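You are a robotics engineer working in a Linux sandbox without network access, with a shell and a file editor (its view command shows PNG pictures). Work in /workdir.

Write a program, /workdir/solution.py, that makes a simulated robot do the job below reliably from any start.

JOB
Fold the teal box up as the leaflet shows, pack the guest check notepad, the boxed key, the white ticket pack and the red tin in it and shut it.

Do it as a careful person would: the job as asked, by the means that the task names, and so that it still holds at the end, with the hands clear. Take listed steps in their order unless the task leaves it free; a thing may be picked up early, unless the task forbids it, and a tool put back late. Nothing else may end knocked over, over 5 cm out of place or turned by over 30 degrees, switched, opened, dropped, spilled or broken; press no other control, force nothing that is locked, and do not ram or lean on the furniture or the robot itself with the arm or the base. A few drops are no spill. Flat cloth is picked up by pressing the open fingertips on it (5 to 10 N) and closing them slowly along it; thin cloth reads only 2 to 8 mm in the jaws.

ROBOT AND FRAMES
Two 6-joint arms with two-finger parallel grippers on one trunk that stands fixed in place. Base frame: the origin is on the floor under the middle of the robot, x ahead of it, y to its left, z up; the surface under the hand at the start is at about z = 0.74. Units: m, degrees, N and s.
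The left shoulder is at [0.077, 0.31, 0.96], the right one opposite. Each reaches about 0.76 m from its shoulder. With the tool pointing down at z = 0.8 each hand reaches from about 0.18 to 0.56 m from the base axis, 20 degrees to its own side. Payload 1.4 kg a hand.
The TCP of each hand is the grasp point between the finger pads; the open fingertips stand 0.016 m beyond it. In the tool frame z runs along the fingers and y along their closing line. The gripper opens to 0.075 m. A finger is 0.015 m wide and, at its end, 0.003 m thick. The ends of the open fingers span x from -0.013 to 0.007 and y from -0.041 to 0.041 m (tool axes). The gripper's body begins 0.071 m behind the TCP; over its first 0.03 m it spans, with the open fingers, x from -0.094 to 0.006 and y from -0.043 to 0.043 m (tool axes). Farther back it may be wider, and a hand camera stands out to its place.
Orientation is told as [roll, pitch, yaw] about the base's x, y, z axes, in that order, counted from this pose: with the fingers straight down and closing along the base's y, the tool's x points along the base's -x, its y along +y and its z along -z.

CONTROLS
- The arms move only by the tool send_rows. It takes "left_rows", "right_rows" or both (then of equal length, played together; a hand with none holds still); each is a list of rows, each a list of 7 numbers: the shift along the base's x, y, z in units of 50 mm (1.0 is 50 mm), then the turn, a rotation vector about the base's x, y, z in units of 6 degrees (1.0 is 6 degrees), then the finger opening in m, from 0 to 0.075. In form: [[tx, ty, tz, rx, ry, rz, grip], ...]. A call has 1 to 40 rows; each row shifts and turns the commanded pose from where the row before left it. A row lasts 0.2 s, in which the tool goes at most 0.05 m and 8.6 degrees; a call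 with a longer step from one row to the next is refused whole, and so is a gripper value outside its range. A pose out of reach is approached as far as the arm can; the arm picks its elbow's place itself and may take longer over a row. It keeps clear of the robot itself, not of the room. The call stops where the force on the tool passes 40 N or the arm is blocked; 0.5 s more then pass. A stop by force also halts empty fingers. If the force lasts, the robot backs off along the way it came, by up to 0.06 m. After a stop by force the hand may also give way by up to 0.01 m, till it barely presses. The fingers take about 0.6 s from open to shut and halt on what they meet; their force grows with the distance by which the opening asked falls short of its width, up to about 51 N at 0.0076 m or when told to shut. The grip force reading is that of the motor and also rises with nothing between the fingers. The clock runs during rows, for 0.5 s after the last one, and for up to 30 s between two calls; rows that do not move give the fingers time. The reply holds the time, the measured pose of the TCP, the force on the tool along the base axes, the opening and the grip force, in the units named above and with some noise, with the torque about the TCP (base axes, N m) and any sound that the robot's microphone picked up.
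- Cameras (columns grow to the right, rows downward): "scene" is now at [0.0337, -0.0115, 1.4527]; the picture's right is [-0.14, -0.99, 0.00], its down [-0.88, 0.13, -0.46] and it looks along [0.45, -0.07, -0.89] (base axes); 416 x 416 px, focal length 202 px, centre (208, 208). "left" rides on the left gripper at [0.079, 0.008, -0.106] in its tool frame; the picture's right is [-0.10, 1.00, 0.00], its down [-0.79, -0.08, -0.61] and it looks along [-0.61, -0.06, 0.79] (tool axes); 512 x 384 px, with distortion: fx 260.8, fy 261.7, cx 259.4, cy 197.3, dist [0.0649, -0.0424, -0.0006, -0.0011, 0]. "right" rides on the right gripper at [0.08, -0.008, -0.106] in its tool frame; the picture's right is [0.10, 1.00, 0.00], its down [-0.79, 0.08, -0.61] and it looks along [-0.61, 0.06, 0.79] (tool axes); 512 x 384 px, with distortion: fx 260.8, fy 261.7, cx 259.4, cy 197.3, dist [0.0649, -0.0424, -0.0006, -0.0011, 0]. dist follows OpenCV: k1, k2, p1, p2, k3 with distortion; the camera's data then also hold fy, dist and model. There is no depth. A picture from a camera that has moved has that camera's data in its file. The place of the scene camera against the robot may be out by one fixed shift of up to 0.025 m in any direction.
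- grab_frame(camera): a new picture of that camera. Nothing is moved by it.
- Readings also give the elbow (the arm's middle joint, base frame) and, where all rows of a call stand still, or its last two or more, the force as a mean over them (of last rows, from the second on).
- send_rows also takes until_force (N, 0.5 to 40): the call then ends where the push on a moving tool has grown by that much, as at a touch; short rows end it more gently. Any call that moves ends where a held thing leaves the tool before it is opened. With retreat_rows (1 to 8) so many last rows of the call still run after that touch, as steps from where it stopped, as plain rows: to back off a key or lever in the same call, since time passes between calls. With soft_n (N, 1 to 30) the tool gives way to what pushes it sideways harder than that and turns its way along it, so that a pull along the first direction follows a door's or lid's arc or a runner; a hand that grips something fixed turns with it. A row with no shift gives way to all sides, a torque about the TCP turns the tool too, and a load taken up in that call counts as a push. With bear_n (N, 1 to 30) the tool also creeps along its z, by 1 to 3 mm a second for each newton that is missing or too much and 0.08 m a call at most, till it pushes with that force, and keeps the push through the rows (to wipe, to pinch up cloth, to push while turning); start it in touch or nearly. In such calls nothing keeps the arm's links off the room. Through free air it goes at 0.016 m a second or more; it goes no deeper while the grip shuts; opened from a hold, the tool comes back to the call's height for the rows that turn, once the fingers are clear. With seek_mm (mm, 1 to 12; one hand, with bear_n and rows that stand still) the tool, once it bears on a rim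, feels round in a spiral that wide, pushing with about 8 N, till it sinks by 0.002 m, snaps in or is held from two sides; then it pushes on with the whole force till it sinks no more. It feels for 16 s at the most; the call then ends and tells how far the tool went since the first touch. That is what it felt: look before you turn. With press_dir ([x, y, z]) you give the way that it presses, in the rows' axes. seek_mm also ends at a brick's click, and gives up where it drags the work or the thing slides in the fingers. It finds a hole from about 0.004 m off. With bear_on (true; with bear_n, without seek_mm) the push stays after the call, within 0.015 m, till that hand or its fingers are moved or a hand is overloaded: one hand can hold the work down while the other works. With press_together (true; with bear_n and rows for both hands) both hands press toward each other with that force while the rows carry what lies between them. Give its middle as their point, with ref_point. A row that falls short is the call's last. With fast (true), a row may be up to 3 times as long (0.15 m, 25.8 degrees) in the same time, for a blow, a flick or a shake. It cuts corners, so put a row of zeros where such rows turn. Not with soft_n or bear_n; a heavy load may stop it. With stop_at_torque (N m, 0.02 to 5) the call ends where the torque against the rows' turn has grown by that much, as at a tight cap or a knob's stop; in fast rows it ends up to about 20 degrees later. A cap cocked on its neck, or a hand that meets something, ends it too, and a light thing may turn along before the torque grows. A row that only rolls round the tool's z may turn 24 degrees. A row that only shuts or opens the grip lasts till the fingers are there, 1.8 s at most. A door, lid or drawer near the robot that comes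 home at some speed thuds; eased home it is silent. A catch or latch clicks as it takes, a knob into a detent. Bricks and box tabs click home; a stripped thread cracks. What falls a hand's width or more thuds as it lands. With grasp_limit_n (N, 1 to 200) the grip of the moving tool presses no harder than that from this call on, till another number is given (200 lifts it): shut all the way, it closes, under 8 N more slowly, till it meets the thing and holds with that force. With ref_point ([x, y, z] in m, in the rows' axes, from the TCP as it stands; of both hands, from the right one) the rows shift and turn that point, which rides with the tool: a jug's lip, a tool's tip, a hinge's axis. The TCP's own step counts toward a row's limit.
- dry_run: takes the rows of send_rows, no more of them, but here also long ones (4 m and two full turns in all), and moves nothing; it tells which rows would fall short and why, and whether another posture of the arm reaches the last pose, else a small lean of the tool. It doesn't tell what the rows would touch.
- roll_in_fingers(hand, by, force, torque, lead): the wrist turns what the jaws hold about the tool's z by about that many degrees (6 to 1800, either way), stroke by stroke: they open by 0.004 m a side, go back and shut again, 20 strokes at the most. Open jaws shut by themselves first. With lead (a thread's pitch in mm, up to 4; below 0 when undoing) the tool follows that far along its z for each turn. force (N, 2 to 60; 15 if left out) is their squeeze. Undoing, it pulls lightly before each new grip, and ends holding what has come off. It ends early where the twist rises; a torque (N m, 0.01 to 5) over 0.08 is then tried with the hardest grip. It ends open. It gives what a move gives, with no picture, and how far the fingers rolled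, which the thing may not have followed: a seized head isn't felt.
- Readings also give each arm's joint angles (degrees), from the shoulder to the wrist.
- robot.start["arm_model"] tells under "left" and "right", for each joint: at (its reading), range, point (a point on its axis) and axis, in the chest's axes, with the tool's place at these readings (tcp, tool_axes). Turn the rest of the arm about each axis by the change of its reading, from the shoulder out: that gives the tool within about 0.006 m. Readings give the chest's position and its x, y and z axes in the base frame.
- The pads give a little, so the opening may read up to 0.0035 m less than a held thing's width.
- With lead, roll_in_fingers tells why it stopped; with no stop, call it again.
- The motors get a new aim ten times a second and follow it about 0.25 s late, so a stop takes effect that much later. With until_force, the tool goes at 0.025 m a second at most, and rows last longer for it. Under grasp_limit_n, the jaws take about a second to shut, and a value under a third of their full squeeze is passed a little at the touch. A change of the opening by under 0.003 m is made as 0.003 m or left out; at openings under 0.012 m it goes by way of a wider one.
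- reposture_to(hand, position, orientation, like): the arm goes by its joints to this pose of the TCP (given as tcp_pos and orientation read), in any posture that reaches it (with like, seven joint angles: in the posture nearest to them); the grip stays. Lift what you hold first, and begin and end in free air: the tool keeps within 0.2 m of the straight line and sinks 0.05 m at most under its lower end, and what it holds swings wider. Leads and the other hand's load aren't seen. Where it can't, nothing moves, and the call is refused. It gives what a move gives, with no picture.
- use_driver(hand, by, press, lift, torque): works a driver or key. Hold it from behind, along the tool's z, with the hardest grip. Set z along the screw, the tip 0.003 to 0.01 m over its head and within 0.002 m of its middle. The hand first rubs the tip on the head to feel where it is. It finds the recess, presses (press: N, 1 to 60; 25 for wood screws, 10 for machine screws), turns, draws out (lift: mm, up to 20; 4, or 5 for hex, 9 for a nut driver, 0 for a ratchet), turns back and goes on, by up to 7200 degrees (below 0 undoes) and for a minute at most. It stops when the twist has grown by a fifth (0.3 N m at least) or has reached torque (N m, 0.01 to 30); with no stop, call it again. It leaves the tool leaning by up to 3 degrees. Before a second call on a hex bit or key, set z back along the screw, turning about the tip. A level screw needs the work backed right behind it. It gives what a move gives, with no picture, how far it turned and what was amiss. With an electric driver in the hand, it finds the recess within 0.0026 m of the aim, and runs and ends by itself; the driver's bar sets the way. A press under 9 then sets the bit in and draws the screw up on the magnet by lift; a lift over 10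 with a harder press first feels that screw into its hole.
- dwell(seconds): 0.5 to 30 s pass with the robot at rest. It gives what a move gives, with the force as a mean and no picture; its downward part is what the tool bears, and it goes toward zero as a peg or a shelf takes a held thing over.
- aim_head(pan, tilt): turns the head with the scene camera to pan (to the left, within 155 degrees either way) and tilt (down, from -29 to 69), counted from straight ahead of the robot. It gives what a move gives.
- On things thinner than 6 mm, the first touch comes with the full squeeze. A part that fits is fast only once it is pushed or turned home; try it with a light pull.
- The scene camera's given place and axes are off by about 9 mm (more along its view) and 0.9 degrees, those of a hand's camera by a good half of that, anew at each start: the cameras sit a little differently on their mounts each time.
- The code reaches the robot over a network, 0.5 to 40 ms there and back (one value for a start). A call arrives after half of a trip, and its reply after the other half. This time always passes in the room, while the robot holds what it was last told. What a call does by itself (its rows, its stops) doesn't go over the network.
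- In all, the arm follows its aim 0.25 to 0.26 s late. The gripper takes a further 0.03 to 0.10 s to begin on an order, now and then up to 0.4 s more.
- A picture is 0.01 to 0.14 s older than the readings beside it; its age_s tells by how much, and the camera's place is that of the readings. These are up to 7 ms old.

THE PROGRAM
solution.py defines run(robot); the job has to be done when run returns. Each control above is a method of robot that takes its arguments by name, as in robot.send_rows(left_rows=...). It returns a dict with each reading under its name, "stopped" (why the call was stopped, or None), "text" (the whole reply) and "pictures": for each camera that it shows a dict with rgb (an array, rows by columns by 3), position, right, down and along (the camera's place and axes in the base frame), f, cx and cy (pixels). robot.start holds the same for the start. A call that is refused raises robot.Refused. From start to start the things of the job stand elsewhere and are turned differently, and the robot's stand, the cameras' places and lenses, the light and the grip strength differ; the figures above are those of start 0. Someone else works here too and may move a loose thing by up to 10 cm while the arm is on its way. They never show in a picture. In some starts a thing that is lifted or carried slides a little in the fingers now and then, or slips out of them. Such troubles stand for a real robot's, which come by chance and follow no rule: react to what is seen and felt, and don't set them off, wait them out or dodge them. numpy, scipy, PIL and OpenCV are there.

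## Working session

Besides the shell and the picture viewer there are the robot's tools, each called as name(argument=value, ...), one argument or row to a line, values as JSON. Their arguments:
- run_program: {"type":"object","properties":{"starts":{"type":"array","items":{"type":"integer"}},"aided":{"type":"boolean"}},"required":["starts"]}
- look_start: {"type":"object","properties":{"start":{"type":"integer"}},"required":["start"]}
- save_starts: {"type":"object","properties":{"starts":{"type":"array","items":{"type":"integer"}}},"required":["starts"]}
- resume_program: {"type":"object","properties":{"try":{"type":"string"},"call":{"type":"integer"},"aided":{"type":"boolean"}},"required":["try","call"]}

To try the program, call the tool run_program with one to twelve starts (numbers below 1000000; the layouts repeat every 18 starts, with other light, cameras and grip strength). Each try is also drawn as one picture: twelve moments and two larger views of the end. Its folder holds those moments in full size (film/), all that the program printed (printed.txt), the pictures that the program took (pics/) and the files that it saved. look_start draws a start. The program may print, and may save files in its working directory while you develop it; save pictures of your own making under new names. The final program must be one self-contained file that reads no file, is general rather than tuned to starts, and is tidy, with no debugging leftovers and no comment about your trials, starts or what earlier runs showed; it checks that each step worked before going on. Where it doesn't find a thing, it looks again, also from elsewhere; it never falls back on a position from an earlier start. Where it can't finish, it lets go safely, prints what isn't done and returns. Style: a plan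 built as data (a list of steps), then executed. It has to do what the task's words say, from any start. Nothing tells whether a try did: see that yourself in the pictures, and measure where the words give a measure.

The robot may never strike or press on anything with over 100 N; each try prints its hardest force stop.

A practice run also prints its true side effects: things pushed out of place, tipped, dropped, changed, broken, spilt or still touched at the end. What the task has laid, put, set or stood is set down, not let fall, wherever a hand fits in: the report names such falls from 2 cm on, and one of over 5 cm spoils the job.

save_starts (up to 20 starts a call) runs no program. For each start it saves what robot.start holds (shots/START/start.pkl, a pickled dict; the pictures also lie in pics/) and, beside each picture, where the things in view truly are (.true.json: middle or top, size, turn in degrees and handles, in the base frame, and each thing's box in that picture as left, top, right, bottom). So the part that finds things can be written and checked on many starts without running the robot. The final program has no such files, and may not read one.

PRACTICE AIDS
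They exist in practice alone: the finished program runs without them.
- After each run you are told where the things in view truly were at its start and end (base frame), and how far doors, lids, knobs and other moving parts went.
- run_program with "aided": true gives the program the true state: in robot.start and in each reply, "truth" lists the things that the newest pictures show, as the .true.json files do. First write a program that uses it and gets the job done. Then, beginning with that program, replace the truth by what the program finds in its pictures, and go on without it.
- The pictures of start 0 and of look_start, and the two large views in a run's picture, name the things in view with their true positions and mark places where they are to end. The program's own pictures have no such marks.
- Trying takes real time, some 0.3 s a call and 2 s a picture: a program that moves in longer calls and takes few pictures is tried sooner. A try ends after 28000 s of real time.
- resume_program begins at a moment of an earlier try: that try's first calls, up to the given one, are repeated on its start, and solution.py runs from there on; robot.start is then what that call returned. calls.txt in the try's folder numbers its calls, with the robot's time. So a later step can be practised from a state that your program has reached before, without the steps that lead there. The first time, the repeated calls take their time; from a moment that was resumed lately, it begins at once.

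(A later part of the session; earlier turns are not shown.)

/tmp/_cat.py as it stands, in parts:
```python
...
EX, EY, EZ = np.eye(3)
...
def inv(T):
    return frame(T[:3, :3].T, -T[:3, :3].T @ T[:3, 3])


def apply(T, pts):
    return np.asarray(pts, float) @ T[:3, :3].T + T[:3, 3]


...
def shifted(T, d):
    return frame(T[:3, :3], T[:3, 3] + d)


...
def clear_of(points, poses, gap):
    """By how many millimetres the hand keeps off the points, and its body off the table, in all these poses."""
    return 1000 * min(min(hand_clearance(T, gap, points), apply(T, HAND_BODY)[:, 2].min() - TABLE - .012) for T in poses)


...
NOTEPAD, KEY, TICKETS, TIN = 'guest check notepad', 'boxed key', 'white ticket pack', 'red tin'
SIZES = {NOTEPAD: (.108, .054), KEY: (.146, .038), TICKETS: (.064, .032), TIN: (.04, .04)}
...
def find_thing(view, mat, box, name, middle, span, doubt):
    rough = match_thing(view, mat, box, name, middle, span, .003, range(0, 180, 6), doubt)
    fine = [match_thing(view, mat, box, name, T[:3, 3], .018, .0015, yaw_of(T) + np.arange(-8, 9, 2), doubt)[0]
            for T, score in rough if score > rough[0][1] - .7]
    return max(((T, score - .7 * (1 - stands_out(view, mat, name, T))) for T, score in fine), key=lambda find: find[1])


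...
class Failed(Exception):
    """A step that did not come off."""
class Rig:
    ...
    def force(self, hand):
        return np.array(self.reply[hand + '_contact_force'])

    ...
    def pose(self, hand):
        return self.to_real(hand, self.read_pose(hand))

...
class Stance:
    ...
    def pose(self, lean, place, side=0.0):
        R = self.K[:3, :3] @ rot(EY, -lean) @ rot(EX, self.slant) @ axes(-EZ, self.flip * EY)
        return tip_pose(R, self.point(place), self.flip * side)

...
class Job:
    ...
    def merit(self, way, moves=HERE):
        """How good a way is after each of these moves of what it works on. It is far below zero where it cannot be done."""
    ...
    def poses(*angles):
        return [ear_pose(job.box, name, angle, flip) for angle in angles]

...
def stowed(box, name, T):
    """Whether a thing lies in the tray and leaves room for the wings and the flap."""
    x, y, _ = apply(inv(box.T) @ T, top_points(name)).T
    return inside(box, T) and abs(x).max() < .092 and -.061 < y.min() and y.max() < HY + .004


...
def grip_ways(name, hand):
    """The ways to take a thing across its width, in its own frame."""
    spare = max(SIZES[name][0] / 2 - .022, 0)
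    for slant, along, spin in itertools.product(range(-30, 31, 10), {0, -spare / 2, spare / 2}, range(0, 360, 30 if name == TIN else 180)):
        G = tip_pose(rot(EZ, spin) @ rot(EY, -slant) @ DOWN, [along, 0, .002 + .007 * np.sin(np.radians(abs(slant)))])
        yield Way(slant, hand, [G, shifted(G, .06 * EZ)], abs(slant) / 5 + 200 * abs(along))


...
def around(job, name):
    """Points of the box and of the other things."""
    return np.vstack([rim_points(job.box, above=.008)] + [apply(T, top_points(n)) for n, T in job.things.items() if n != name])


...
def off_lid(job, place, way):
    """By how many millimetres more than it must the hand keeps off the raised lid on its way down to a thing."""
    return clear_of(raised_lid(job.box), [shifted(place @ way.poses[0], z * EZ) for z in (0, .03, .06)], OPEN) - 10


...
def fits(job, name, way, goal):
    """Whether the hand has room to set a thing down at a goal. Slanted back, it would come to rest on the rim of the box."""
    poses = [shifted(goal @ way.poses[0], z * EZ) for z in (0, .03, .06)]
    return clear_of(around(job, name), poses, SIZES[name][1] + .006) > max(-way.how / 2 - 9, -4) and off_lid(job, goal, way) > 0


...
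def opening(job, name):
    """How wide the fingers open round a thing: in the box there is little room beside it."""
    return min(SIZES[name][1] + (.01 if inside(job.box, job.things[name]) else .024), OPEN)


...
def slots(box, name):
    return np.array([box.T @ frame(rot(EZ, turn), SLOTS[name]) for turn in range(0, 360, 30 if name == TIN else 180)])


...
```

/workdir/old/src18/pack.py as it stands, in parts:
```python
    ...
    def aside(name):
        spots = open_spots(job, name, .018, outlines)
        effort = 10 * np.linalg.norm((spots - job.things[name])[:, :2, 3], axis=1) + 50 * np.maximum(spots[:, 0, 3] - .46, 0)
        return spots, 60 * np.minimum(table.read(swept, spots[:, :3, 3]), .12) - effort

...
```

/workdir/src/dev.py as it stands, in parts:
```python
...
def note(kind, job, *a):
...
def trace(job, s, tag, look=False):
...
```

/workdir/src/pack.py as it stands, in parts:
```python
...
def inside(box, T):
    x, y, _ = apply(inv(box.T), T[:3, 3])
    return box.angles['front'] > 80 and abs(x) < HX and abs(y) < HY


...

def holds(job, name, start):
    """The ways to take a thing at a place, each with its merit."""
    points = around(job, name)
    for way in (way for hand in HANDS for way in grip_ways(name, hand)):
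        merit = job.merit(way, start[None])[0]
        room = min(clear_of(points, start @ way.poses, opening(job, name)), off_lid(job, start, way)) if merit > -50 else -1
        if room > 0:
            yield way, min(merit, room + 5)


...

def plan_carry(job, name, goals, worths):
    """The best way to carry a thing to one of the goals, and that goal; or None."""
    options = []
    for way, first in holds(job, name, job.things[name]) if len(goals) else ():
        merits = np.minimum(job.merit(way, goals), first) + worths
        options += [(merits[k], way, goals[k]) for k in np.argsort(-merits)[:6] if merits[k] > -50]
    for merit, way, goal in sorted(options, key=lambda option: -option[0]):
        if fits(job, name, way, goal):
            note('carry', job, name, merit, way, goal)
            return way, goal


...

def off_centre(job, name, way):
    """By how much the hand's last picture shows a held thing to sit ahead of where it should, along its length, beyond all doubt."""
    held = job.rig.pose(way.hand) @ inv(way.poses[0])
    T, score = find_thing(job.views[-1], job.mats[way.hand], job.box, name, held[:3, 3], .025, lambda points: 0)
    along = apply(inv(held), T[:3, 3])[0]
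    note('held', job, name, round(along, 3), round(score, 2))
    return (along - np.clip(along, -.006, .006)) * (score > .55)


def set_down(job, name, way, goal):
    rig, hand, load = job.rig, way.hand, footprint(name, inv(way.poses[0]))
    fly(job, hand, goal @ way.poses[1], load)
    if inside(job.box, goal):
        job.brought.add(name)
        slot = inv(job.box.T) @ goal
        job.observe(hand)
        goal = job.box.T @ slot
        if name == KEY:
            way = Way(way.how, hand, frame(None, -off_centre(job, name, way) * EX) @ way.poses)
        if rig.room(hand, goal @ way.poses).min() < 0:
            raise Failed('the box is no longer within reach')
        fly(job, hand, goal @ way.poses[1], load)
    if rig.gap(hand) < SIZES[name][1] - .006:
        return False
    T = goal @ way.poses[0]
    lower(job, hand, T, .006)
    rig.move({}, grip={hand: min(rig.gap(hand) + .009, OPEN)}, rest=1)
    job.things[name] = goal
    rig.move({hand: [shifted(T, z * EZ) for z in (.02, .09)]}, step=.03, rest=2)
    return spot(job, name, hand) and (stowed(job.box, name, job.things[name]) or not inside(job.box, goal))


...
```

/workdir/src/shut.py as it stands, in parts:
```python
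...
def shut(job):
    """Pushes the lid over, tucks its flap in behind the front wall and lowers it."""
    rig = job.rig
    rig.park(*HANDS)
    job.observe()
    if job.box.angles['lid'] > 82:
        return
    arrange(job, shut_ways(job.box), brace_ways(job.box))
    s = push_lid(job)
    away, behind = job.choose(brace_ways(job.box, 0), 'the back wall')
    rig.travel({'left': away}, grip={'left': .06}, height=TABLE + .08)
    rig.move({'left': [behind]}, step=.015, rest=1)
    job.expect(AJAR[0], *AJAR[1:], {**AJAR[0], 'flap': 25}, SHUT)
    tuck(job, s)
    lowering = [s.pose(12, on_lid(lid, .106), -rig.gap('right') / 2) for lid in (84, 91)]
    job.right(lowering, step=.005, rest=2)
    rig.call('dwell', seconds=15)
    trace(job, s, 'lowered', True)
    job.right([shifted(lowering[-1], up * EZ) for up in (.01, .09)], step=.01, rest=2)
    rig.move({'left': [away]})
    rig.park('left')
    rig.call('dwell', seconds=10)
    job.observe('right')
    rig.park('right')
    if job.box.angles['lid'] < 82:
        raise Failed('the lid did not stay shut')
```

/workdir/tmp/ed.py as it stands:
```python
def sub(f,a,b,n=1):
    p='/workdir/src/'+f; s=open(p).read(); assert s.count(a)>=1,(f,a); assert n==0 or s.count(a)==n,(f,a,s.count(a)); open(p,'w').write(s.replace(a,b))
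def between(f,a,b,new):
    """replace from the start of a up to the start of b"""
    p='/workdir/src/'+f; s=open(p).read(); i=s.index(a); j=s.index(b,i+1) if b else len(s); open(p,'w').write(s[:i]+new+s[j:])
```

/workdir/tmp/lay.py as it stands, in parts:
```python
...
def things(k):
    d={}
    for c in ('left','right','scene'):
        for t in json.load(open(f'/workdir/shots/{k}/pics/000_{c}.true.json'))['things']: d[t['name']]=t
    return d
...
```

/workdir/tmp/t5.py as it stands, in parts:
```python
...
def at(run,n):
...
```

```bash
cd /workdir && cat > tmp/t9.py <<'E'
from t5 import *
job=at('100_start1106',600); name=KEY
start=job.things[name]; print(inv(job.box.T)@start, stowed(job.box,name,start))
points=around(job,name)
for way in grip_ways(name,'right'):
    m=job.merit(way,start[None])[0]
    if m>-50: print(way.how, (way.poses[0][:3,3]).round(3), round(m,1), round(clear_of(points,start@way.poses,opening(job,name)),1), round(clear_of(points,start@way.poses,SIZES[name][1]+.006),1), round(off_lid(job,start,way),1), [fits(job,name,way,g) for g in slots(job.box,name)], job.merit(way,slots(job.box,name)))
print(inv(job.box.T)@job.things[NOTEPAD])
E
python3 tmp/t9.py; sed -n 1,80p src/box.py; cat src/e_push.py src/e_slip.py; cat build.sh
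```

```text
[[ 1.     0.013  0.     0.025]
 [-0.013  1.     0.    -0.029]
 [ 0.     0.     1.     0.002]
 [ 0.     0.     0.     1.   ]] False
-30 [-0.018  0.     0.019] -10.7 -9.5 -8.9 12.1 [np.False_, np.False_] [  -4.509 -134.261]
-20 [0.005 0.    0.019] 5.2 -6.2 -6.2 20.0 [np.False_, np.False_] [   8.    -124.885]
-20 [0.031 0.    0.019] -7.3 -6.1 -5.2 20.0 [np.False_, np.False_] [   0.433 -125.82 ]
-20 [-0.02   0.     0.019] 2.9 -6.9 -6.9 20.0 [np.False_, np.False_] [   2.9   -133.536]
-10 [0.003 0.    0.019] 10.0 -6.0 -4.7 20.0 [np.True_, np.True_] [  10.    -125.557]
-10 [0.028 0.    0.019] 4.9 -7.0 -7.0 20.0 [np.True_, np.True_] [   4.9   -127.139]
-10 [-0.023  0.     0.019] 4.9 -5.9 -4.6 20.0 [np.True_, np.True_] [   4.9   -133.688]
0 [0.    0.    0.018] 12.0 -2.6 -0.8 20.0 [np.True_, np.True_] [  12.    -126.779]
0 [0.026 0.    0.018] 6.9 -2.8 -1.1 20.0 [np.True_, np.True_] [   6.9   -128.927]
0 [-0.026  0.     0.018] 6.9 -2.3 -0.5 20.0 [np.True_, np.True_] [   6.9   -134.441]
10 [-0.003  0.     0.019] 10.0 -1.8 -0.4 20.0 [np.True_, np.True_] [  10.    -132.355]
10 [0.023 0.    0.019] 4.9 -2.1 -0.7 20.0 [np.True_, np.True_] [   4.9   -135.002]
10 [-0.028  0.     0.019] 4.9 -1.9 -0.1 20.0 [np.True_, np.True_] [   4.9   -139.597]
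20 [-0.005  0.     0.019] 8.0 -2.5 -1.0 20.0 [np.True_, np.True_] [   8.    -138.146]
20 [0.02  0.    0.019] 2.9 -2.8 -1.0 20.0 [np.True_, np.True_] [   2.9   -141.235]
20 [-0.031  0.     0.019] 2.9 -2.1 -1.2 20.0 [np.True_, np.True_] [   2.9   -145.012]
30 [-0.008  0.     0.019] 6.0 -4.1 -2.3 20.0 [np.True_, np.True_] [   6.    -144.052]
30 [0.018 0.    0.019] 0.9 -4.4 -2.6 20.0 [np.True_, np.True_] [   0.9   -147.531]
30 [-0.033  0.     0.019] 0.9 -3.7 -2.0 20.0 [np.True_, np.True_] [   0.9   -150.581]
[[ 1.    -0.027  0.    -0.008]
 [ 0.027  1.     0.     0.032]
 [ 0.     0.     1.     0.002]
 [ 0.     0.     0.     1.   ]]


# The box, in its own frame: origin under the middle of the floor panel, y toward the lid, z up.
CARD = 0.002
HX, HY, WALL = 0.101, 0.0745, 0.055
EAR_Y, EAR_END = 0.0722, 0.1313
LID_Y, LID_END, LID_X = 0.1297, 0.2716, 0.0973
TOP_Y, INNER_Y, INNER_END = -0.1296, -0.134, -0.1873
WING_X, FLAP_END = 0.1455, 0.3195


def _panels():
    """name: (parent, point on the crease, axis of the crease, outline as it lies flat)."""
    def strip(x0, y0, x1, y1):
        return [(-x0, y0), (x0, y0), (x1, y1), (-x1, y1)]
    P = {'floor': (None, (0, 0), EZ, strip(HX, -HY, HX, HY)),
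         'front': ('floor', (0, -HY), -EX, strip(HX, -HY, HX, TOP_Y)),
         'top': ('front', (0, TOP_Y), -EX, strip(.099, TOP_Y, .099, INNER_Y)),
         'inner': ('top', (0, INNER_Y), -EX, strip(.0985, INNER_Y, .0955, INNER_END)),
         'back': ('floor', (0, HY), EX, strip(HX, HY, HX, LID_Y)),
         'lid': ('back', (0, LID_Y), EX, strip(LID_X, LID_Y, LID_X, LID_END)),
         'flap': ('lid', (0, LID_END), EX, strip(.094, LID_END, .081, FLAP_END))}
    wing = [(LID_X, .1335), (.1135, .1405), (.126, .1535), (.137, .170), (WING_X, .189), (WING_X, .2487), (LID_X, .2675)]
    ear = [(.1035, EAR_Y), (.1545, EAR_Y), (.1545, .113), (.144, EAR_END), (.1035, EAR_END)]
    for s, n in ((-1, '-'), (1, '+')):
        P['side' + n] = ('floor', (s * HX, 0), -s * EY, [(s * HX, -EAR_Y), (s * .156, -EAR_Y), (s * .156, EAR_Y), (s * HX, EAR_Y)])
        P['wing' + n] = ('lid', (s * LID_X, 0), -s * EY, [(s * x, y) for x, y in wing])
        for t, e in ((-1, 'front ear'), (1, 'back ear')):
            P[e + n] = ('side' + n, (0, t * EAR_Y), t * EX, [(s * x, t * y) for x, y in ear])
    return {name: (parent, np.array([*point, CARD / 2]), axis, np.array(outline))
            for name, (parent, point, axis, outline) in P.items()}


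PANELS = _panels()
NAMES = list(PANELS)
SIDES = ('side-', 'side+')


def carried_by(name):
    """The creases between a panel and the floor."""
    return [] if name == 'floor' else [name] + carried_by(PANELS[name][0])


def depth_inside(outline, xy):
    """How far points lie inside a convex outline; below zero outside it."""
    along = np.roll(outline, -1, 0) - outline
    inward = np.column_stack([-along[:, 1], along[:, 0]]) / np.linalg.norm(along, axis=1)[:, None]
    inward *= np.sign(np.dot(outline.mean(0) - outline[0], inward[0]))
    return (xy @ inward.T - (outline * inward).sum(1)).min(-1)


class Box:
    """Where the box lies and how far each of its creases is bent."""

    def __init__(self, T, angles=None):
        self.T = T
        self.angles = dict.fromkeys(NAMES[1:], 0.0) if angles is None else dict(angles)
        self.frames = {'floor': T}
        for name, (parent, point, axis, _) in list(PANELS.items())[1:]:
            self.frames[name] = self.frames[parent] @ about(axis, point, self.angles[name])

    def bent(self, angles):
        return Box(self.T, {**self.angles, **angles})

    def at(self, T):
        return Box(T, self.angles)

    def corners(self, name):
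        outline = PANELS[name][3]
        return apply(self.frames[name], np.column_stack([outline, np.full(len(outline), CARD / 2)]))

    def hides(self, eye, pts, slack=0.004):
        """Which points have card between them and the eye."""
        hidden = np.zeros(len(pts), bool)
        far = np.linalg.norm(pts - eye, axis=1)
        for name, F in self.frames.items():
            e, P = apply(inv(F), eye), apply(inv(F), pts)
            s = (CARD / 2 - e[2]) / (P[:, 2] - e[2] + 1e-12)
            hidden |= (s > 0) & ((1 - s) * far > slack) & (depth_inside(PANELS[name][3], e[:2] + s[:, None] * (P - e)[:, :2]) > 0)
        return hidden


def main(job):
    rig = job.rig
    def tell(tag):
        rig.call('grab_frame', camera='scene'); rig.call('grab_frame', camera='right')
        t = true_box()
        print(tag, where(t.T), ' '.join(f'{n}:{a:.1f}' for n, a in t.angles.items() if a), rig.force('right').round())
    tell('start')
    s, scoop = job.choose(shut_ways(job.box), 'the lid')
    job.observe('right')
    print({n: round(a) for n, a in job.measured.items()})
    s.anchor(job.box)
    path = push_path(s, job.box, scoop)
    for k, T in enumerate(path):
        job.right([T], step=.015, rest=1)
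        if k > 6:
            tell(k)


import os
_fly = fly
DROPS = dict(SLIPS)


def fly(job, hand, T, **options):
    rig = job.rig
    caller = sys._getframe(1)
    name = caller.f_locals.get('name')
    if caller.f_code.co_name == 'set_down' and inside(job.box, T) and name in DROPS:
        y = DROPS.pop(name)
        rims = rim_points(job.box)
        track = np.array(rig.route(hand, T, TABLE + .07))[:, :2, 3]
        near = np.linalg.norm(rims[:, None, :2] - track, axis=2).min(1) < .13
        way = rig.route(hand, T, rims[near, 2].max(initial=TABLE + .025) + .05)
        way = [blend(a, b, s) for a, b in zip(way, way[1:]) for s in (.25, .5, .75, 1)]
        k = next((k for k, P in enumerate(way) if apply(inv(job.box.T), P[:3, 3])[1] < y), len(way) - 1)
        rig.move({hand: way[:k + 1][::-4][::-1]}, step=.048, turn=8.4, rest=1)
        say('INJECT', name, apply(inv(job.box.T), rig.pose(hand)[:3, 3]))
        rig.move({}, grip={hand: OPEN}, rest=2)
        rig.move({}, grip={hand: 0}, rest=3)
        rig.look('scene')
    _fly(job, hand, T, **options)
#!/bin/bash
# build.sh [EXPERIMENT [RUN CALL [STEP]]]
cd /workdir/src; cat $(cat ORDER) dev.py $1 > ../solution.py
python3 - "$2" "$3" "$4" >> ../solution.py <<'P'
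import sys,pickle,glob,base64,zlib,numpy as np
if sys.argv[1]:
    n=int(sys.argv[2]);a=dict(pickle.load(open((glob.glob(f'/workdir/runs/{sys.argv[1]}/log.pkl') or glob.glob(f'/workdir/runs/{sys.argv[1]}*/log.pkl'))[0],'rb'))[n-1]['after'],n=n)
    if a['table']: a['table']={k:(v.astype(np.float16).astype(np.float32) if getattr(v,'ndim',0)==2 and v.dtype==float else v) for k,v in a['table'].items() if k!='cells'}
    if sys.argv[3]: a['step']=int(sys.argv[3])
    print('\n\nRESUME =',repr(base64.b64encode(zlib.compress(pickle.dumps(a))).decode()))
else: print('\n\nRESUME = None')
P
python3 -m py_compile ../solution.py
```

```bash
cd /workdir && python3 - <<'E'
import sys; sys.path.insert(0,'tmp')
from ed import *
between('pack.py','def holds(','def plan_carry(','''def brushing(way):
    """By how many millimetres the fingers may push a wall of the box aside. Slanted back, they would come to rest on its rim."""
    return min(way.how / 2 + 9, 4)


def holds(job, name, start):
    """The ways to take a thing at a place, each with its merit."""
    points, in_box = around(job, name), inside(job.box, start)
    for way in (way for hand in HANDS for way in grip_ways(name, hand)):
        merit = job.merit(way, start[None])[0]
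        if merit > -50:
            room = min(clear_of(points, start @ way.poses, opening(job, name)) + brushing(way) * in_box, off_lid(job, start, way))
            if room > 0:
                yield way, min(merit, room + 5)


def fits(job, name, way, goal):
    """Whether the hand has room to set a thing down at a goal."""
    poses = [shifted(goal @ way.poses[0], z * EZ) for z in (0, .03, .06)]
    return clear_of(around(job, name), poses, SIZES[name][1] + .006) + brushing(way) > 0 and off_lid(job, goal, way) > 0


''')
between('pack.py','def off_centre(','def set_down(','''def off_centre(job, name, way):
    """By how much the hand's last picture shows a held thing to sit ahead of where it should, along its length, beyond all doubt.
    The more the hand slants, the less the picture tells."""
    held = job.rig.pose(way.hand) @ inv(way.poses[0])
    T, score = find_thing(job.views[-1], job.mats[way.hand], job.box, name, held[:3, 3], .025, lambda points: 0)
    along, doubt = apply(inv(held), T[:3, 3])[0], .006 + .0004 * abs(way.how)
    note('held', job, name, round(along, 3), round(score, 2))
    return np.clip(along - np.clip(along, -doubt, doubt), -.012, .012) * (score > .6)


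''')
sub('shut.py','''    trace(job, s, 'lowered', True)
''','''    trace(job, s, 'lowered', True)
    held_up = rig.pose('right')[2, 3] > lowering[-1][2, 3] + .007 and rig.force('right')[2] > 6
''')
sub('shut.py','''        raise Failed('the lid did not stay shut')
''','''        raise Failed('the lid did not stay shut')
    if held_up:
        raise RuntimeError('something in the box holds the lid up')
''')
E
./build.sh "" 100_start1106 599 14 && echo built; sed -n 1,174p src/dev.py | grep -n "RESUME" 
```

```text
built
158:    if RESUME:
160:        r = pickle.loads(zlib.decompress(base64.b64decode(RESUME)))
```

resume_program(
  try="100_start1106",
  call=599,
)

```text
start 1106: the program ran to its end; ended at 1232 s after 95 calls; force stops 0; side effects: none; picture: runs/101_start1106/film.png
truly, at the start (base frame, m): teal box middle [0.376, -0.389, 0.741], turned 2.0 degrees; guest check notepad middle [0.379, 0.043, 0.748], turned 139.0 degrees; teal box inside top [0.376, -0.388, 0.742], turned 2.0 degrees; boxed key middle [0.616, 0.057, 0.748], turned 48.0 degrees; white ticket pack middle [0.5, 0.131, 0.748], turned -98.0 degrees; red tin middle [0.517, -0.064, 0.748], turned 4.0 degrees; teal box lid middle [0.37, -0.189, 0.741], turned to 0.0 degrees (shut 90.0, open 0.0); teal box back wall middle [0.373, -0.287, 0.741], turned to -0.0 degrees (shut 90.0, open 0.0); teal box left lid wing middle [0.251, -0.189, 0.741], turned to 0.0 degrees (shut 90.0, open 0.0); teal box left back ear middle [0.245, -0.292, 0.741], turned to 0.0 degrees (shut 90.0, open 0.0); teal box lid flap middle [0.367, -0.094, 0.741], turned to -0.0 degrees (shut 90.0, open 0.0); teal box left side middle [0.248, -0.394, 0.741], turned to 0.0 degrees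 (shut 90.0, open 0.0); teal box right lid wing middle [0.489, -0.181, 0.741], turned to 0.0 degrees (shut 90.0, open 0.0); teal box right back ear middle [0.501, -0.284, 0.741], turned to 0.0 degrees (shut 90.0, open 0.0); teal box right side middle [0.505, -0.385, 0.741], turned to 0.0 degrees (shut 90.0, open 0.0); teal box front wall middle [0.38, -0.492, 0.741], turned to -0.0 degrees (shut 90.0, open 0.0)
truly, at the end (base frame, m): white ticket pack middle [0.373, -0.408, 0.766], turned 101.0 degrees; red tin middle [0.363, -0.352, 0.766], turned 28.0 degrees; teal box left lid wing middle [0.276, -0.398, 0.772], turned to 93.7 degrees (shut 90.0, open 0.0); teal box left side middle [0.271, -0.401, 0.769], turned to 89.5 degrees (shut 90.0, open 0.0); teal box wall top middle [0.385, -0.453, 0.796], turned to 86.6 degrees (shut 90.0, open 0.0); teal box lid middle [0.37, -0.377, 0.793], turned to 94.2 degrees (shut 90.0, open 0.0); teal box inner wall middle [0.384, -0.451, 0.769], turned to 92.6 degrees (shut 90.0, open 0.0); teal box front wall middle [0.385, -0.456, 0.769], turned to 89.5 degrees (shut 90.0, open 0.0); teal box lid flap middle [0.383, -0.447, 0.767], turned to 85.7 degrees (shut 90.0, open 0.0); teal box back wall middle [0.357, -0.308, 0.769], turned to 87.9 degrees (shut 90.0, open 0.0); teal box right side middle [0.47, -0.363, 0.769], turned to 89.5 degrees (shut 90.0, open 0.0); short divider middle [0.316, -0.725, 0.755], turned -90.0 degrees; short divider middle [0.35, -0.725, 0.755], turned -90.0 degrees; divider rest middle [0.35, -0.725, 0.746], turned -90.0 degrees; long divider middle [0.384, -0.725, 0.755], turned -90.0 degrees
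truly, parts that move: teal box lid turns from 90 (shut) to 0 (open) degrees: 0 at the start, -1.6 to 94.2 on the way, 94.2 at the end; teal box back wall turns from 90 (shut) to 0 (open) degrees: -0 at the start, -0.4 to 90.4 on the way, 87.9 at the end; teal box left lid wing turns from 90 (shut) to 0 (open) degrees: 0 at the start, 0 to 158 on the way, 93.7 at the end; teal box left back ear turns from 90 (shut) to 0 (open) degrees: 0 at the start, -23.3 to 152.4 on the way, 88.6 at the end; teal box lid flap turns from 90 (shut) to 0 (open) degrees: -0 at the start, -0 to 106.3 on the way, 85.7 at the end; teal box left side turns from 90 (shut) to 0 (open) degrees: 0 at the start, 0 to 147.5 on the way, 89.5 at the end; teal box right lid wing turns from 90 (shut) to 0 (open) degrees: 0 at the start, 0 to 160.3 on the way, 95.7 at the end; teal box right back ear turns from 90 (shut) to 0 (open) degrees: 0 at the start, -22.1 to 150.5 on the way, 87.9 at the end
done 694
```

```bash
cd /workdir && sed -n 1,14p runs/101_start1106/dev.txt | cut -c1-200; grep -n lowered runs/101_start1106/dev.txt; grep -h "! stop" runs/100*/dev.txt | grep -v "left the tool" | cut -c1-220; python3 tmp/t3.py 100 | tail -15
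```

```text
#599 STEP 14 pack the boxed key t=1049
#600   see (0.368,-0.381,12) shares [0.51]  
#601   spot boxed key scene (0.744,-0.077,174) 0.70 (0.395,-0.400,10) 1.12 
#601  carry boxed key right 10 cost 2.0 room 99 merit 10.0 (0.395,-0.400,10) -> (0.373,-0.405,12)
#603   spot boxed key right (0.455,-0.357,52) 0.34 (0.393,-0.400,12) 1.21 
#610   see right (0.367,-0.380,11) shares [0.51]  
#610   held boxed key -0.0 0.8
#616   spot boxed key right (0.499,-0.269,58) 0.36 (0.367,-0.407,10) 1.34 
#616 STEP 15 pack the white ticket pack t=1068
#618   see (0.368,-0.382,12) shares [0.59]  
#619   spot white ticket pack scene (0.501,0.138,172) 1.66 
#619  carry white ticket pack left 10 cost 2.0 room 99 merit 37.0 (0.501,0.138,172) -> (0.290,0.065,90)
#621   spot white ticket pack left (0.492,0.132,172) 1.56 
#631   spot white ticket pack left (0.288,0.069,92) 1.58 
43:#687    front lowered [-43  56  21  70] lean 11.9 gap 65.8 0.0 F [0 0 2] 0.08 
#100   ! stop ['pry', 'take_panel', 'fold_panel'] stopped in row 3 (right hand): the force on the tool passed its limit at 40 N (the readings are from after the []
#65   ! stop ['pry', 'take_panel', 'fold_panel'] stopped in row 3 (right hand): the force on the tool passed its limit at 40 N (the readings are from after the []
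#136   ! stop ['pry', 'take_panel', 'fold_panel'] stopped in row 3 (right hand): the force on the tool passed its limit at 40 N (the readings are from after the []
100 1103 note  10 dz -1.3 e  -4  3 | key -10 dz  1.5 e   5  1 | pack  30 dz -1.1 e   3  2 | tin   0 dz -1.1 e   1  3
100 1104 note  30 dz -1.7 e   1 -1 | key -10 dz -0.3 e   1 -4 | pack   0 dz -0.7 e -13 -2 | tin  30 dz -0.8 e   2 -2
100 1105 note  30 dz -0.6 e   0 -2 | key   0 dz  0.3 e  -3 -4 | pack   0 dz  0.5 e  -4 -2 | tin   0 dz -0.3 e  -1 -3
100 1106 note  10 dz  2.1 e  -8 -1 | key  30 dz  1.9 e  25 -4 | pack   0 dz  0.2 e -14 -1 | tin   0 dz -0.4 e  -4 -0
100 1107 note  30 dz  6.1 e   7 -1 | key  10 dz -1.0 e   1 -0 | pack   0 dz -0.5 e -20  1 | tin  30 dz -0.2 e   0 -2
100 1110 note   0 dz -1.1 e   4 -1 | key  30 dz -1.8 e  11 -4 | pack -20 dz  0.8 e -17 58 | tin   0 dz -1.2 e  -1 -3
100 1111 note   0 dz  0.2 e  -5  1 | key   0 dz -0.2 e  -2 -2 | pack  20 dz  0.1 e   0 -1 | tin  30 dz -0.1 e  -3 -3
100 1113 note  10 dz -0.5 e   5 -4 | key  10 dz  0.6 e  -6 -2 | pack   0 dz  0.2 e -22 -3 | tin   0 dz -0.6 e  -4 -2
100 1114 note  30 dz  0.0 e   0 -1 | key  30 dz -0.3 e  -2 -1 | pack   0 dz  0.9 e  -1  1 | tin   0 dz -0.1 e  -5  0
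100 1117 note  10 dz -1.3 e   0 -1 | key   0 dz -1.2 e  -7 -4 | pack   0 dz -0.3 e -12 -1 | tin   0 dz -0.7 e  -1 -1
100 1118 note  20 dz -1.0 e   4  0 | key  20 dz -1.0 e  -6 -0 | pack  30 dz  6.2 e  -1 -3 | tin  30 dz -0.7 e  -2 -1
100 1123 note  30 dz -1.0 e  -5  1 | key   0 dz  2.0 e  -1 -1 | pack   0 dz  5.7 e   1 -2 | tin   0 dz -0.7 e   2  2
```

```bash
cd /workdir && cat tmp/ends.py; python3 tmp/ends.py 100; sed -n '/STEP 15/,/STEP 16/p' runs/100_start1110/dev.txt | cut -c1-180
```

```text
import sys,pickle,glob,cv2,numpy as np
tiles=[]
for d in sorted(sum((glob.glob(f'/workdir/runs/{p}*') for p in sys.argv[1:]),[])):
    L=pickle.load(open(d+'/log.pkl','rb'))
    a=[r for r in L if r['control']=='grab_frame' and 'spot' in r['stack']][-1]
    b=[r for r in L if r['control']=='grab_frame' and r['args']['camera']=='scene'][-1]
    A=cv2.resize(list(a['pictures'].values())[0]['rgb'][:290,60:450],(260,194),interpolation=cv2.INTER_AREA)
    B=cv2.resize(b['pictures']['scene']['rgb'][120:290,100:340],(274,194))
    t=np.ascontiguousarray(np.hstack([A,B])); cv2.putText(t,d.split('start')[1],(2,14),0,.5,(255,0,255),2); tiles.append(t)
while len(tiles)%3: tiles.append(0*tiles[0])
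cv2.imwrite('/workdir/tmp/a.png',np.vstack([np.hstack(tiles[i:i+3]) for i in range(0,len(tiles),3)])[...,::-1])
#619 STEP 15 pack the white ticket pack t=1044
#621   see (0.376,-0.380,17) shares [0.61]  
#622   spot white ticket pack scene (0.399,0.133,170) 1.69 
#622  carry white ticket pack right -20 cost 4.0 room 99 merit 4.7 (0.399,0.133,170) -> (0.383,-0.404,17)
#624   spot white ticket pack right (0.397,0.132,168) 0.87 
#631   see right (0.375,-0.379,16) shares [0.6]  
#637   spot white ticket pack right (0.337,-0.512,58) 0.36 (0.349,-0.352,14) 1.45 
#637 STEP 16 pack the red tin t=1077
```

View /workdir/tmp/a.png

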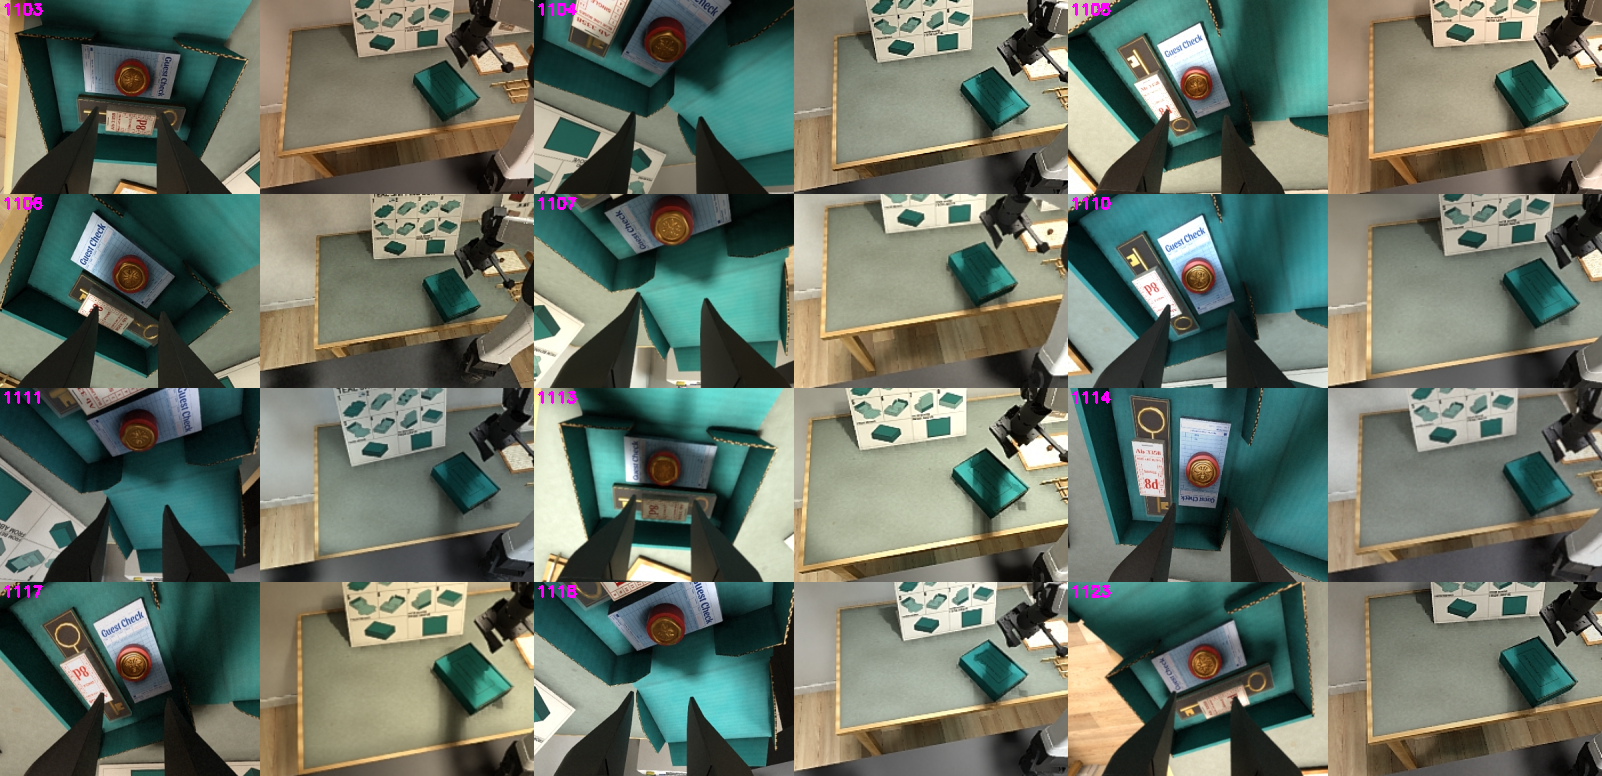

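```bash
cd /workdir && ./build.sh "" && cp -r src old/src19
```

```text
(no output)
```

run_program(
  starts=[3000,3001,3002,3003,3004,3005,3006,3007,3008,3009,3010,3011],
)

```text
start 3000: the program ran to its end; ended at 1308 s after 740 calls; force stops 0; side effects: none; picture: runs/102_start3000/film.png
truly, at the start (base frame, m): teal box middle [0.342, -0.277, 0.741], turned -9.0 degrees; guest check notepad middle [0.563, 0.017, 0.748], turned -119.0 degrees; teal box inside top [0.342, -0.276, 0.742], turned -9.0 degrees; boxed key middle [0.247, 0.076, 0.748], turned -99.0 degrees; white ticket pack middle [0.398, 0.131, 0.748], turned 80.0 degrees; red tin middle [0.239, -0.055, 0.75], turned -145.0 degrees; teal box left lid wing middle [0.259, -0.056, 0.741], turned to -0.0 degrees (shut 90.0, open 0.0); teal box lid flap middle [0.391, 0.014, 0.741], turned to 0.0 degrees (shut 90.0, open 0.0); teal box back wall middle [0.359, -0.177, 0.741], turned to -0.0 degrees (shut 90.0, open 0.0); teal box lid middle [0.375, -0.079, 0.741], turned to 0.0 degrees (shut 90.0, open 0.0); teal box left side middle [0.215, -0.256, 0.741], turned to 0.0 degrees (shut 90.0, open 0.0); teal box left back ear middle [0.232, -0.156, 0.741], turned to 0.0 degrees (shut 90.0, open 0.0); teal box front wall middle [0.325, -0.378, 0.741], turned to -0.0 degrees (shut 90.0, open 0.0); teal box right side middle [0.469, -0.299, 0.741], turned to -0.0 degrees (shut 90.0, open 0.0); teal box right back ear middle [0.485, -0.198, 0.741], turned to 0.0 degrees (shut 90.0, open 0.0); teal box left front ear middle [0.199, -0.356, 0.741], turned to -0.0 degrees (shut 90.0, open 0.0)
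truly, at the end (base frame, m): guest check notepad middle [0.34, -0.366, 0.75], turned -80.0 degrees; boxed key middle [0.353, -0.421, 0.75], turned 11.0 degrees; white ticket pack middle [0.354, -0.424, 0.766], turned -80.0 degrees; red tin middle [0.344, -0.365, 0.766], turned 151.0 degrees; teal box left lid wing middle [0.253, -0.415, 0.775], turned to 90.3 degrees (shut 90.0, open 0.0); teal box left side middle [0.249, -0.418, 0.769], turned to 89.2 degrees (shut 90.0, open 0.0); teal box lid middle [0.348, -0.395, 0.797], turned to 91.7 degrees (shut 90.0, open 0.0); teal box wall top middle [0.361, -0.472, 0.796], turned to 88.6 degrees (shut 90.0, open 0.0); teal box lid flap middle [0.36, -0.466, 0.774], turned to 88.2 degrees (shut 90.0, open 0.0); teal box inner wall middle [0.361, -0.469, 0.769], turned to 90.6 degrees (shut 90.0, open 0.0); teal box front wall middle [0.362, -0.474, 0.769], turned to 89.5 degrees (shut 90.0, open 0.0); teal box back wall middle [0.336, -0.326, 0.769], turned to 87.8 degrees (shut 90.0, open 0.0); teal box right side middle [0.449, -0.383, 0.769], turned to 89.2 degrees (shut 90.0, open 0.0); short divider middle [0.266, -0.725, 0.755], turned -90.0 degrees; short divider middle [0.3, -0.725, 0.755], turned -90.0 degrees; long divider middle [0.334, -0.725, 0.755], turned -90.0 degrees
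truly, parts that move: teal box left lid wing turns from 90 (shut) to 0 (open) degrees: -0 at the start, -0 to 152.5 on the way, 90.3 at the end; teal box lid flap turns from 90 (shut) to 0 (open) degrees: 0 at the start, 0 to 105.4 on the way, 88.2 at the end; teal box back wall turns from 90 (shut) to 0 (open) degrees: -0 at the start, -0.4 to 90.4 on the way, 87.8 at the end; teal box lid turns from 90 (shut) to 0 (open) degrees: 0 at the start, -1.4 to 91.7 on the way, 91.7 at the end; teal box left side turns from 90 (shut) to 0 (open) degrees: 0 at the start, 0 to 141.7 on the way, 89.2 at the end; teal box left back ear turns from 90 (shut) to 0 (open) degrees: 0 at the start, -7.9 to 152.4 on the way, 88.7 at the end; teal box front wall turns from 90 (shut) to 0 (open) degrees: -0 at the start, -0.2 to 90.5 on the way, 89.5 at the end; teal box right side turns from 90 (shut) to 0 (open) degrees: -0 at the start, -0 to 147.3 on the way, 89.2 at the end
done 740

start 3001: the program ran to its end; ended at 1427 s after 811 calls; force stops 0; side effects: none; picture: runs/102_start3001/film.png
truly, at the start (base frame, m): teal box middle [0.405, -0.343, 0.741], turned 3.0 degrees; guest check notepad middle [0.367, 0.122, 0.748], turned 31.0 degrees; teal box inside top [0.405, -0.342, 0.742], turned 3.0 degrees; boxed key middle [0.257, 0.08, 0.748], turned -89.0 degrees; white ticket pack middle [0.46, 0.024, 0.748], turned -9.0 degrees; red tin middle [0.505, 0.14, 0.748], turned 125.0 degrees; teal box back wall middle [0.4, -0.241, 0.741], turned to -0.0 degrees (shut 90.0, open 0.0); teal box lid middle [0.396, -0.142, 0.741], turned to 0.0 degrees (shut 90.0, open 0.0); teal box left lid wing middle [0.277, -0.144, 0.741], turned to 0.0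 degrees (shut 90.0, open 0.0); teal box left back ear middle [0.272, -0.248, 0.741], turned to 0.0 degrees (shut 90.0, open 0.0); teal box lid flap middle [0.391, -0.048, 0.741], turned to -0.0 degrees (shut 90.0, open 0.0); teal box left side middle [0.277, -0.349, 0.741], turned to 0.0 degrees (shut 90.0, open 0.0); teal box right lid wing middle [0.514, -0.133, 0.741], turned to 0.0 degrees (shut 90.0, open 0.0); teal box right back ear middle [0.528, -0.236, 0.741], turned to 0.0 degrees (shut 90.0, open 0.0); teal box right side middle [0.534, -0.337, 0.741], turned to 0.0 degrees (shut 90.0, open 0.0); teal box front wall middle [0.41, -0.445, 0.741], turned to -0.0 degrees (shut 90.0, open 0.0)
truly, at the end (base frame, m): red tin middle [0.344, -0.351, 0.766], turned -29.0 degrees; teal box wall top middle [0.355, -0.456, 0.796], turned to 87.8 degrees (shut 90.0, open 0.0); teal box left lid wing middle [0.253, -0.39, 0.775], turned to 93.5 degrees (shut 90.0, open 0.0); teal box left side middle [0.248, -0.392, 0.769], turned to 89.3 degrees (shut 90.0, open 0.0); teal box lid middle [0.348, -0.378, 0.796], turned to 92.0 degrees (shut 90.0, open 0.0); teal box lid flap middle [0.355, -0.449, 0.773], turned to 87.8 degrees (shut 90.0, open 0.0); teal box inner wall middle [0.355, -0.453, 0.769], turned to 91.4 degrees (shut 90.0, open 0.0); teal box front wall middle [0.355, -0.458, 0.769], turned to 89.5 degrees (shut 90.0, open 0.0); teal box back wall middle [0.342, -0.308, 0.769], turned to 87.8 degrees (shut 90.0, open 0.0); teal box right side middle [0.45, -0.375, 0.769], turned to 89.3 degrees (shut 90.0, open 0.0); short divider middle [0.266, -0.725, 0.755], turned -90.0 degrees; short divider middle [0.3, -0.725, 0.755], turned -90.0 degrees;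 long divider middle [0.334, -0.725, 0.755], turned -90.0 degrees; divider rest middle [0.3, -0.725, 0.746], turned -90.0 degrees; keepsake box lid middle [0.47, -0.708, 0.756], turned -90.0 degrees
truly, parts that move: teal box back wall turns from 90 (shut) to 0 (open) degrees: -0 at the start, -0.4 to 90.4 on the way, 87.8 at the end; teal box lid turns from 90 (shut) to 0 (open) degrees: 0 at the start, -1.8 to 92 on the way, 92 at the end; teal box left lid wing turns from 90 (shut) to 0 (open) degrees: 0 at the start, 0 to 157.7 on the way, 93.5 at the end; teal box left back ear turns from 90 (shut) to 0 (open) degrees: 0 at the start, -14.8 to 151.8 on the way, 88.5 at the end; teal box lid flap turns from 90 (shut) to 0 (open) degrees: -0 at the start, -0.1 to 105 on the way, 87.8 at the end; teal box left side turns from 90 (shut) to 0 (open) degrees: 0 at the start, 0 to 145.1 on the way, 89.3 at the end; teal box right lid wing turns from 90 (shut) to 0 (open) degrees: 0 at the start, 0 to 162.3 on the way, 97.2 at the end; teal box right back ear turns from 90 (shut) to 0 (open) degrees: 0 at the start, -18.8 to 152.6 on the way, 83.8 at the end
done 811

start 3002: the program ran to its end; ended at 1190 s after 676 calls; force stops 0; side effects: none; picture: runs/102_start3002/film.png
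truly, at the start (base frame, m): teal box middle [0.384, -0.247, 0.741], turned 1.0 degrees; guest check notepad middle [0.373, 0.163, 0.748], turned -19.0 degrees; teal box inside top [0.384, -0.246, 0.742], turned 1.0 degrees; boxed key middle [0.369, 0.265, 0.748], turned 173.0 degrees; white ticket pack middle [0.54, 0.109, 0.748], turned -123.0 degrees; red tin middle [0.462, 0.166, 0.748], turned 98.0 degrees; teal box left lid wing middle [0.262, -0.044, 0.741], turned to 0.0 degrees (shut 90.0, open 0.0); teal box left back ear middle [0.254, -0.147, 0.741], turned to 0.0 degrees (shut 90.0, open 0.0); teal box lid middle [0.381, -0.046, 0.741], turned to 0.0 degrees (shut 90.0, open 0.0); teal box back wall middle [0.383, -0.145, 0.741], turned to -0.0 degrees (shut 90.0, open 0.0); teal box lid flap middle [0.38, 0.048, 0.741], turned to -0.0 degrees (shut 90.0, open 0.0); teal box left side middle [0.256, -0.249, 0.741], turned to 0.0 degrees (shut 90.0, open 0.0); teal box right lid wing middle [0.5, -0.041, 0.741], turned to 0.0 degrees (shut 90.0, open 0.0); teal box right back ear middle [0.511, -0.143, 0.741], turned to 0.0 degrees (shut 90.0, open 0.0); teal box left front ear middle [0.257, -0.35, 0.741], turned to -0.0 degrees (shut 90.0, open 0.0); teal box front wall middle [0.386, -0.349, 0.741], turned to -0.0 degrees (shut 90.0, open 0.0)
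truly, at the end (base frame, m): white ticket pack middle [0.433, -0.358, 0.766], turned -67.0 degrees; red tin middle [0.41, -0.305, 0.766], turned 129.0 degrees; teal box left lid wing middle [0.335, -0.372, 0.773], turned to 92.3 degrees (shut 90.0, open 0.0); teal box left side middle [0.332, -0.376, 0.769], turned to 89.4 degrees (shut 90.0, open 0.0); teal box wall top middle [0.453, -0.403, 0.796], turned to 88.2 degrees (shut 90.0, open 0.0); teal box lid middle [0.423, -0.331, 0.794], turned to 93.1 degrees (shut 90.0, open 0.0); short divider middle [0.266, -0.625, 0.755], turned -90.0 degrees; short divider middle [0.3, -0.625, 0.755], turned -90.0 degrees; long divider middle [0.334, -0.625, 0.755], turned -90.0 degrees; divider rest middle [0.3, -0.625, 0.746], turned -90.0 degrees; teal box lid flap middle [0.451, -0.397, 0.769], turned to 86.9 degrees (shut 90.0, open 0.0); teal box inner wall middle [0.452, -0.4, 0.769], turned to 91.1 degrees (shut 90.0, open 0.0); teal box front wall middle [0.454, -0.405, 0.769], turned to 89.5 degrees (shut 90.0, open 0.0); teal box back wall middle [0.395, -0.267, 0.769], turned to 88.3 degrees (shut 90.0, open 0.0); keepsake box lid middle [0.47, -0.608, 0.756], turned -90.0 degrees; teal box right side middle [0.518, -0.296, 0.769], turned to 89.4 degrees (shut 90.0, open 0.0)
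truly, parts that move: teal box left lid wing turns from 90 (shut) to 0 (open) degrees: 0 at the start, 0 to 155.8 on the way, 92.3 at the end; teal box left back ear turns from 90 (shut) to 0 (open) degrees: 0 at the start, -13 to 153 on the way, 88.9 at the end; teal box lid turns from 90 (shut) to 0 (open) degrees: 0 at the start, -1.2 to 93.1 on the way, 93.1 at the end; teal box back wall turns from 90 (shut) to 0 (open) degrees: -0 at the start, -1.4 to 90.4 on the way, 88.3 at the end; teal box lid flap turns from 90 (shut) to 0 (open) degrees: -0 at the start, -0.1 to 113.8 on the way, 86.9 at the end; teal box left side turns from 90 (shut) to 0 (open) degrees: 0 at the start, 0 to 144.2 on the way, 89.4 at the end; teal box right lid wing turns from 90 (shut) to 0 (open) degrees: 0 at the start, 0 to 157.3 on the way, 94 at the end; teal box right back ear turns from 90 (shut) to 0 (open) degrees: 0 at the start, -22.3 to 150.4 on the way, 87.8 at the end
done 676

start 3003: the program ran to its end; ended at 1224 s after 697 calls; force stops 1, the hardest at 40 N; side effects: none; picture: runs/102_start3003/film.png
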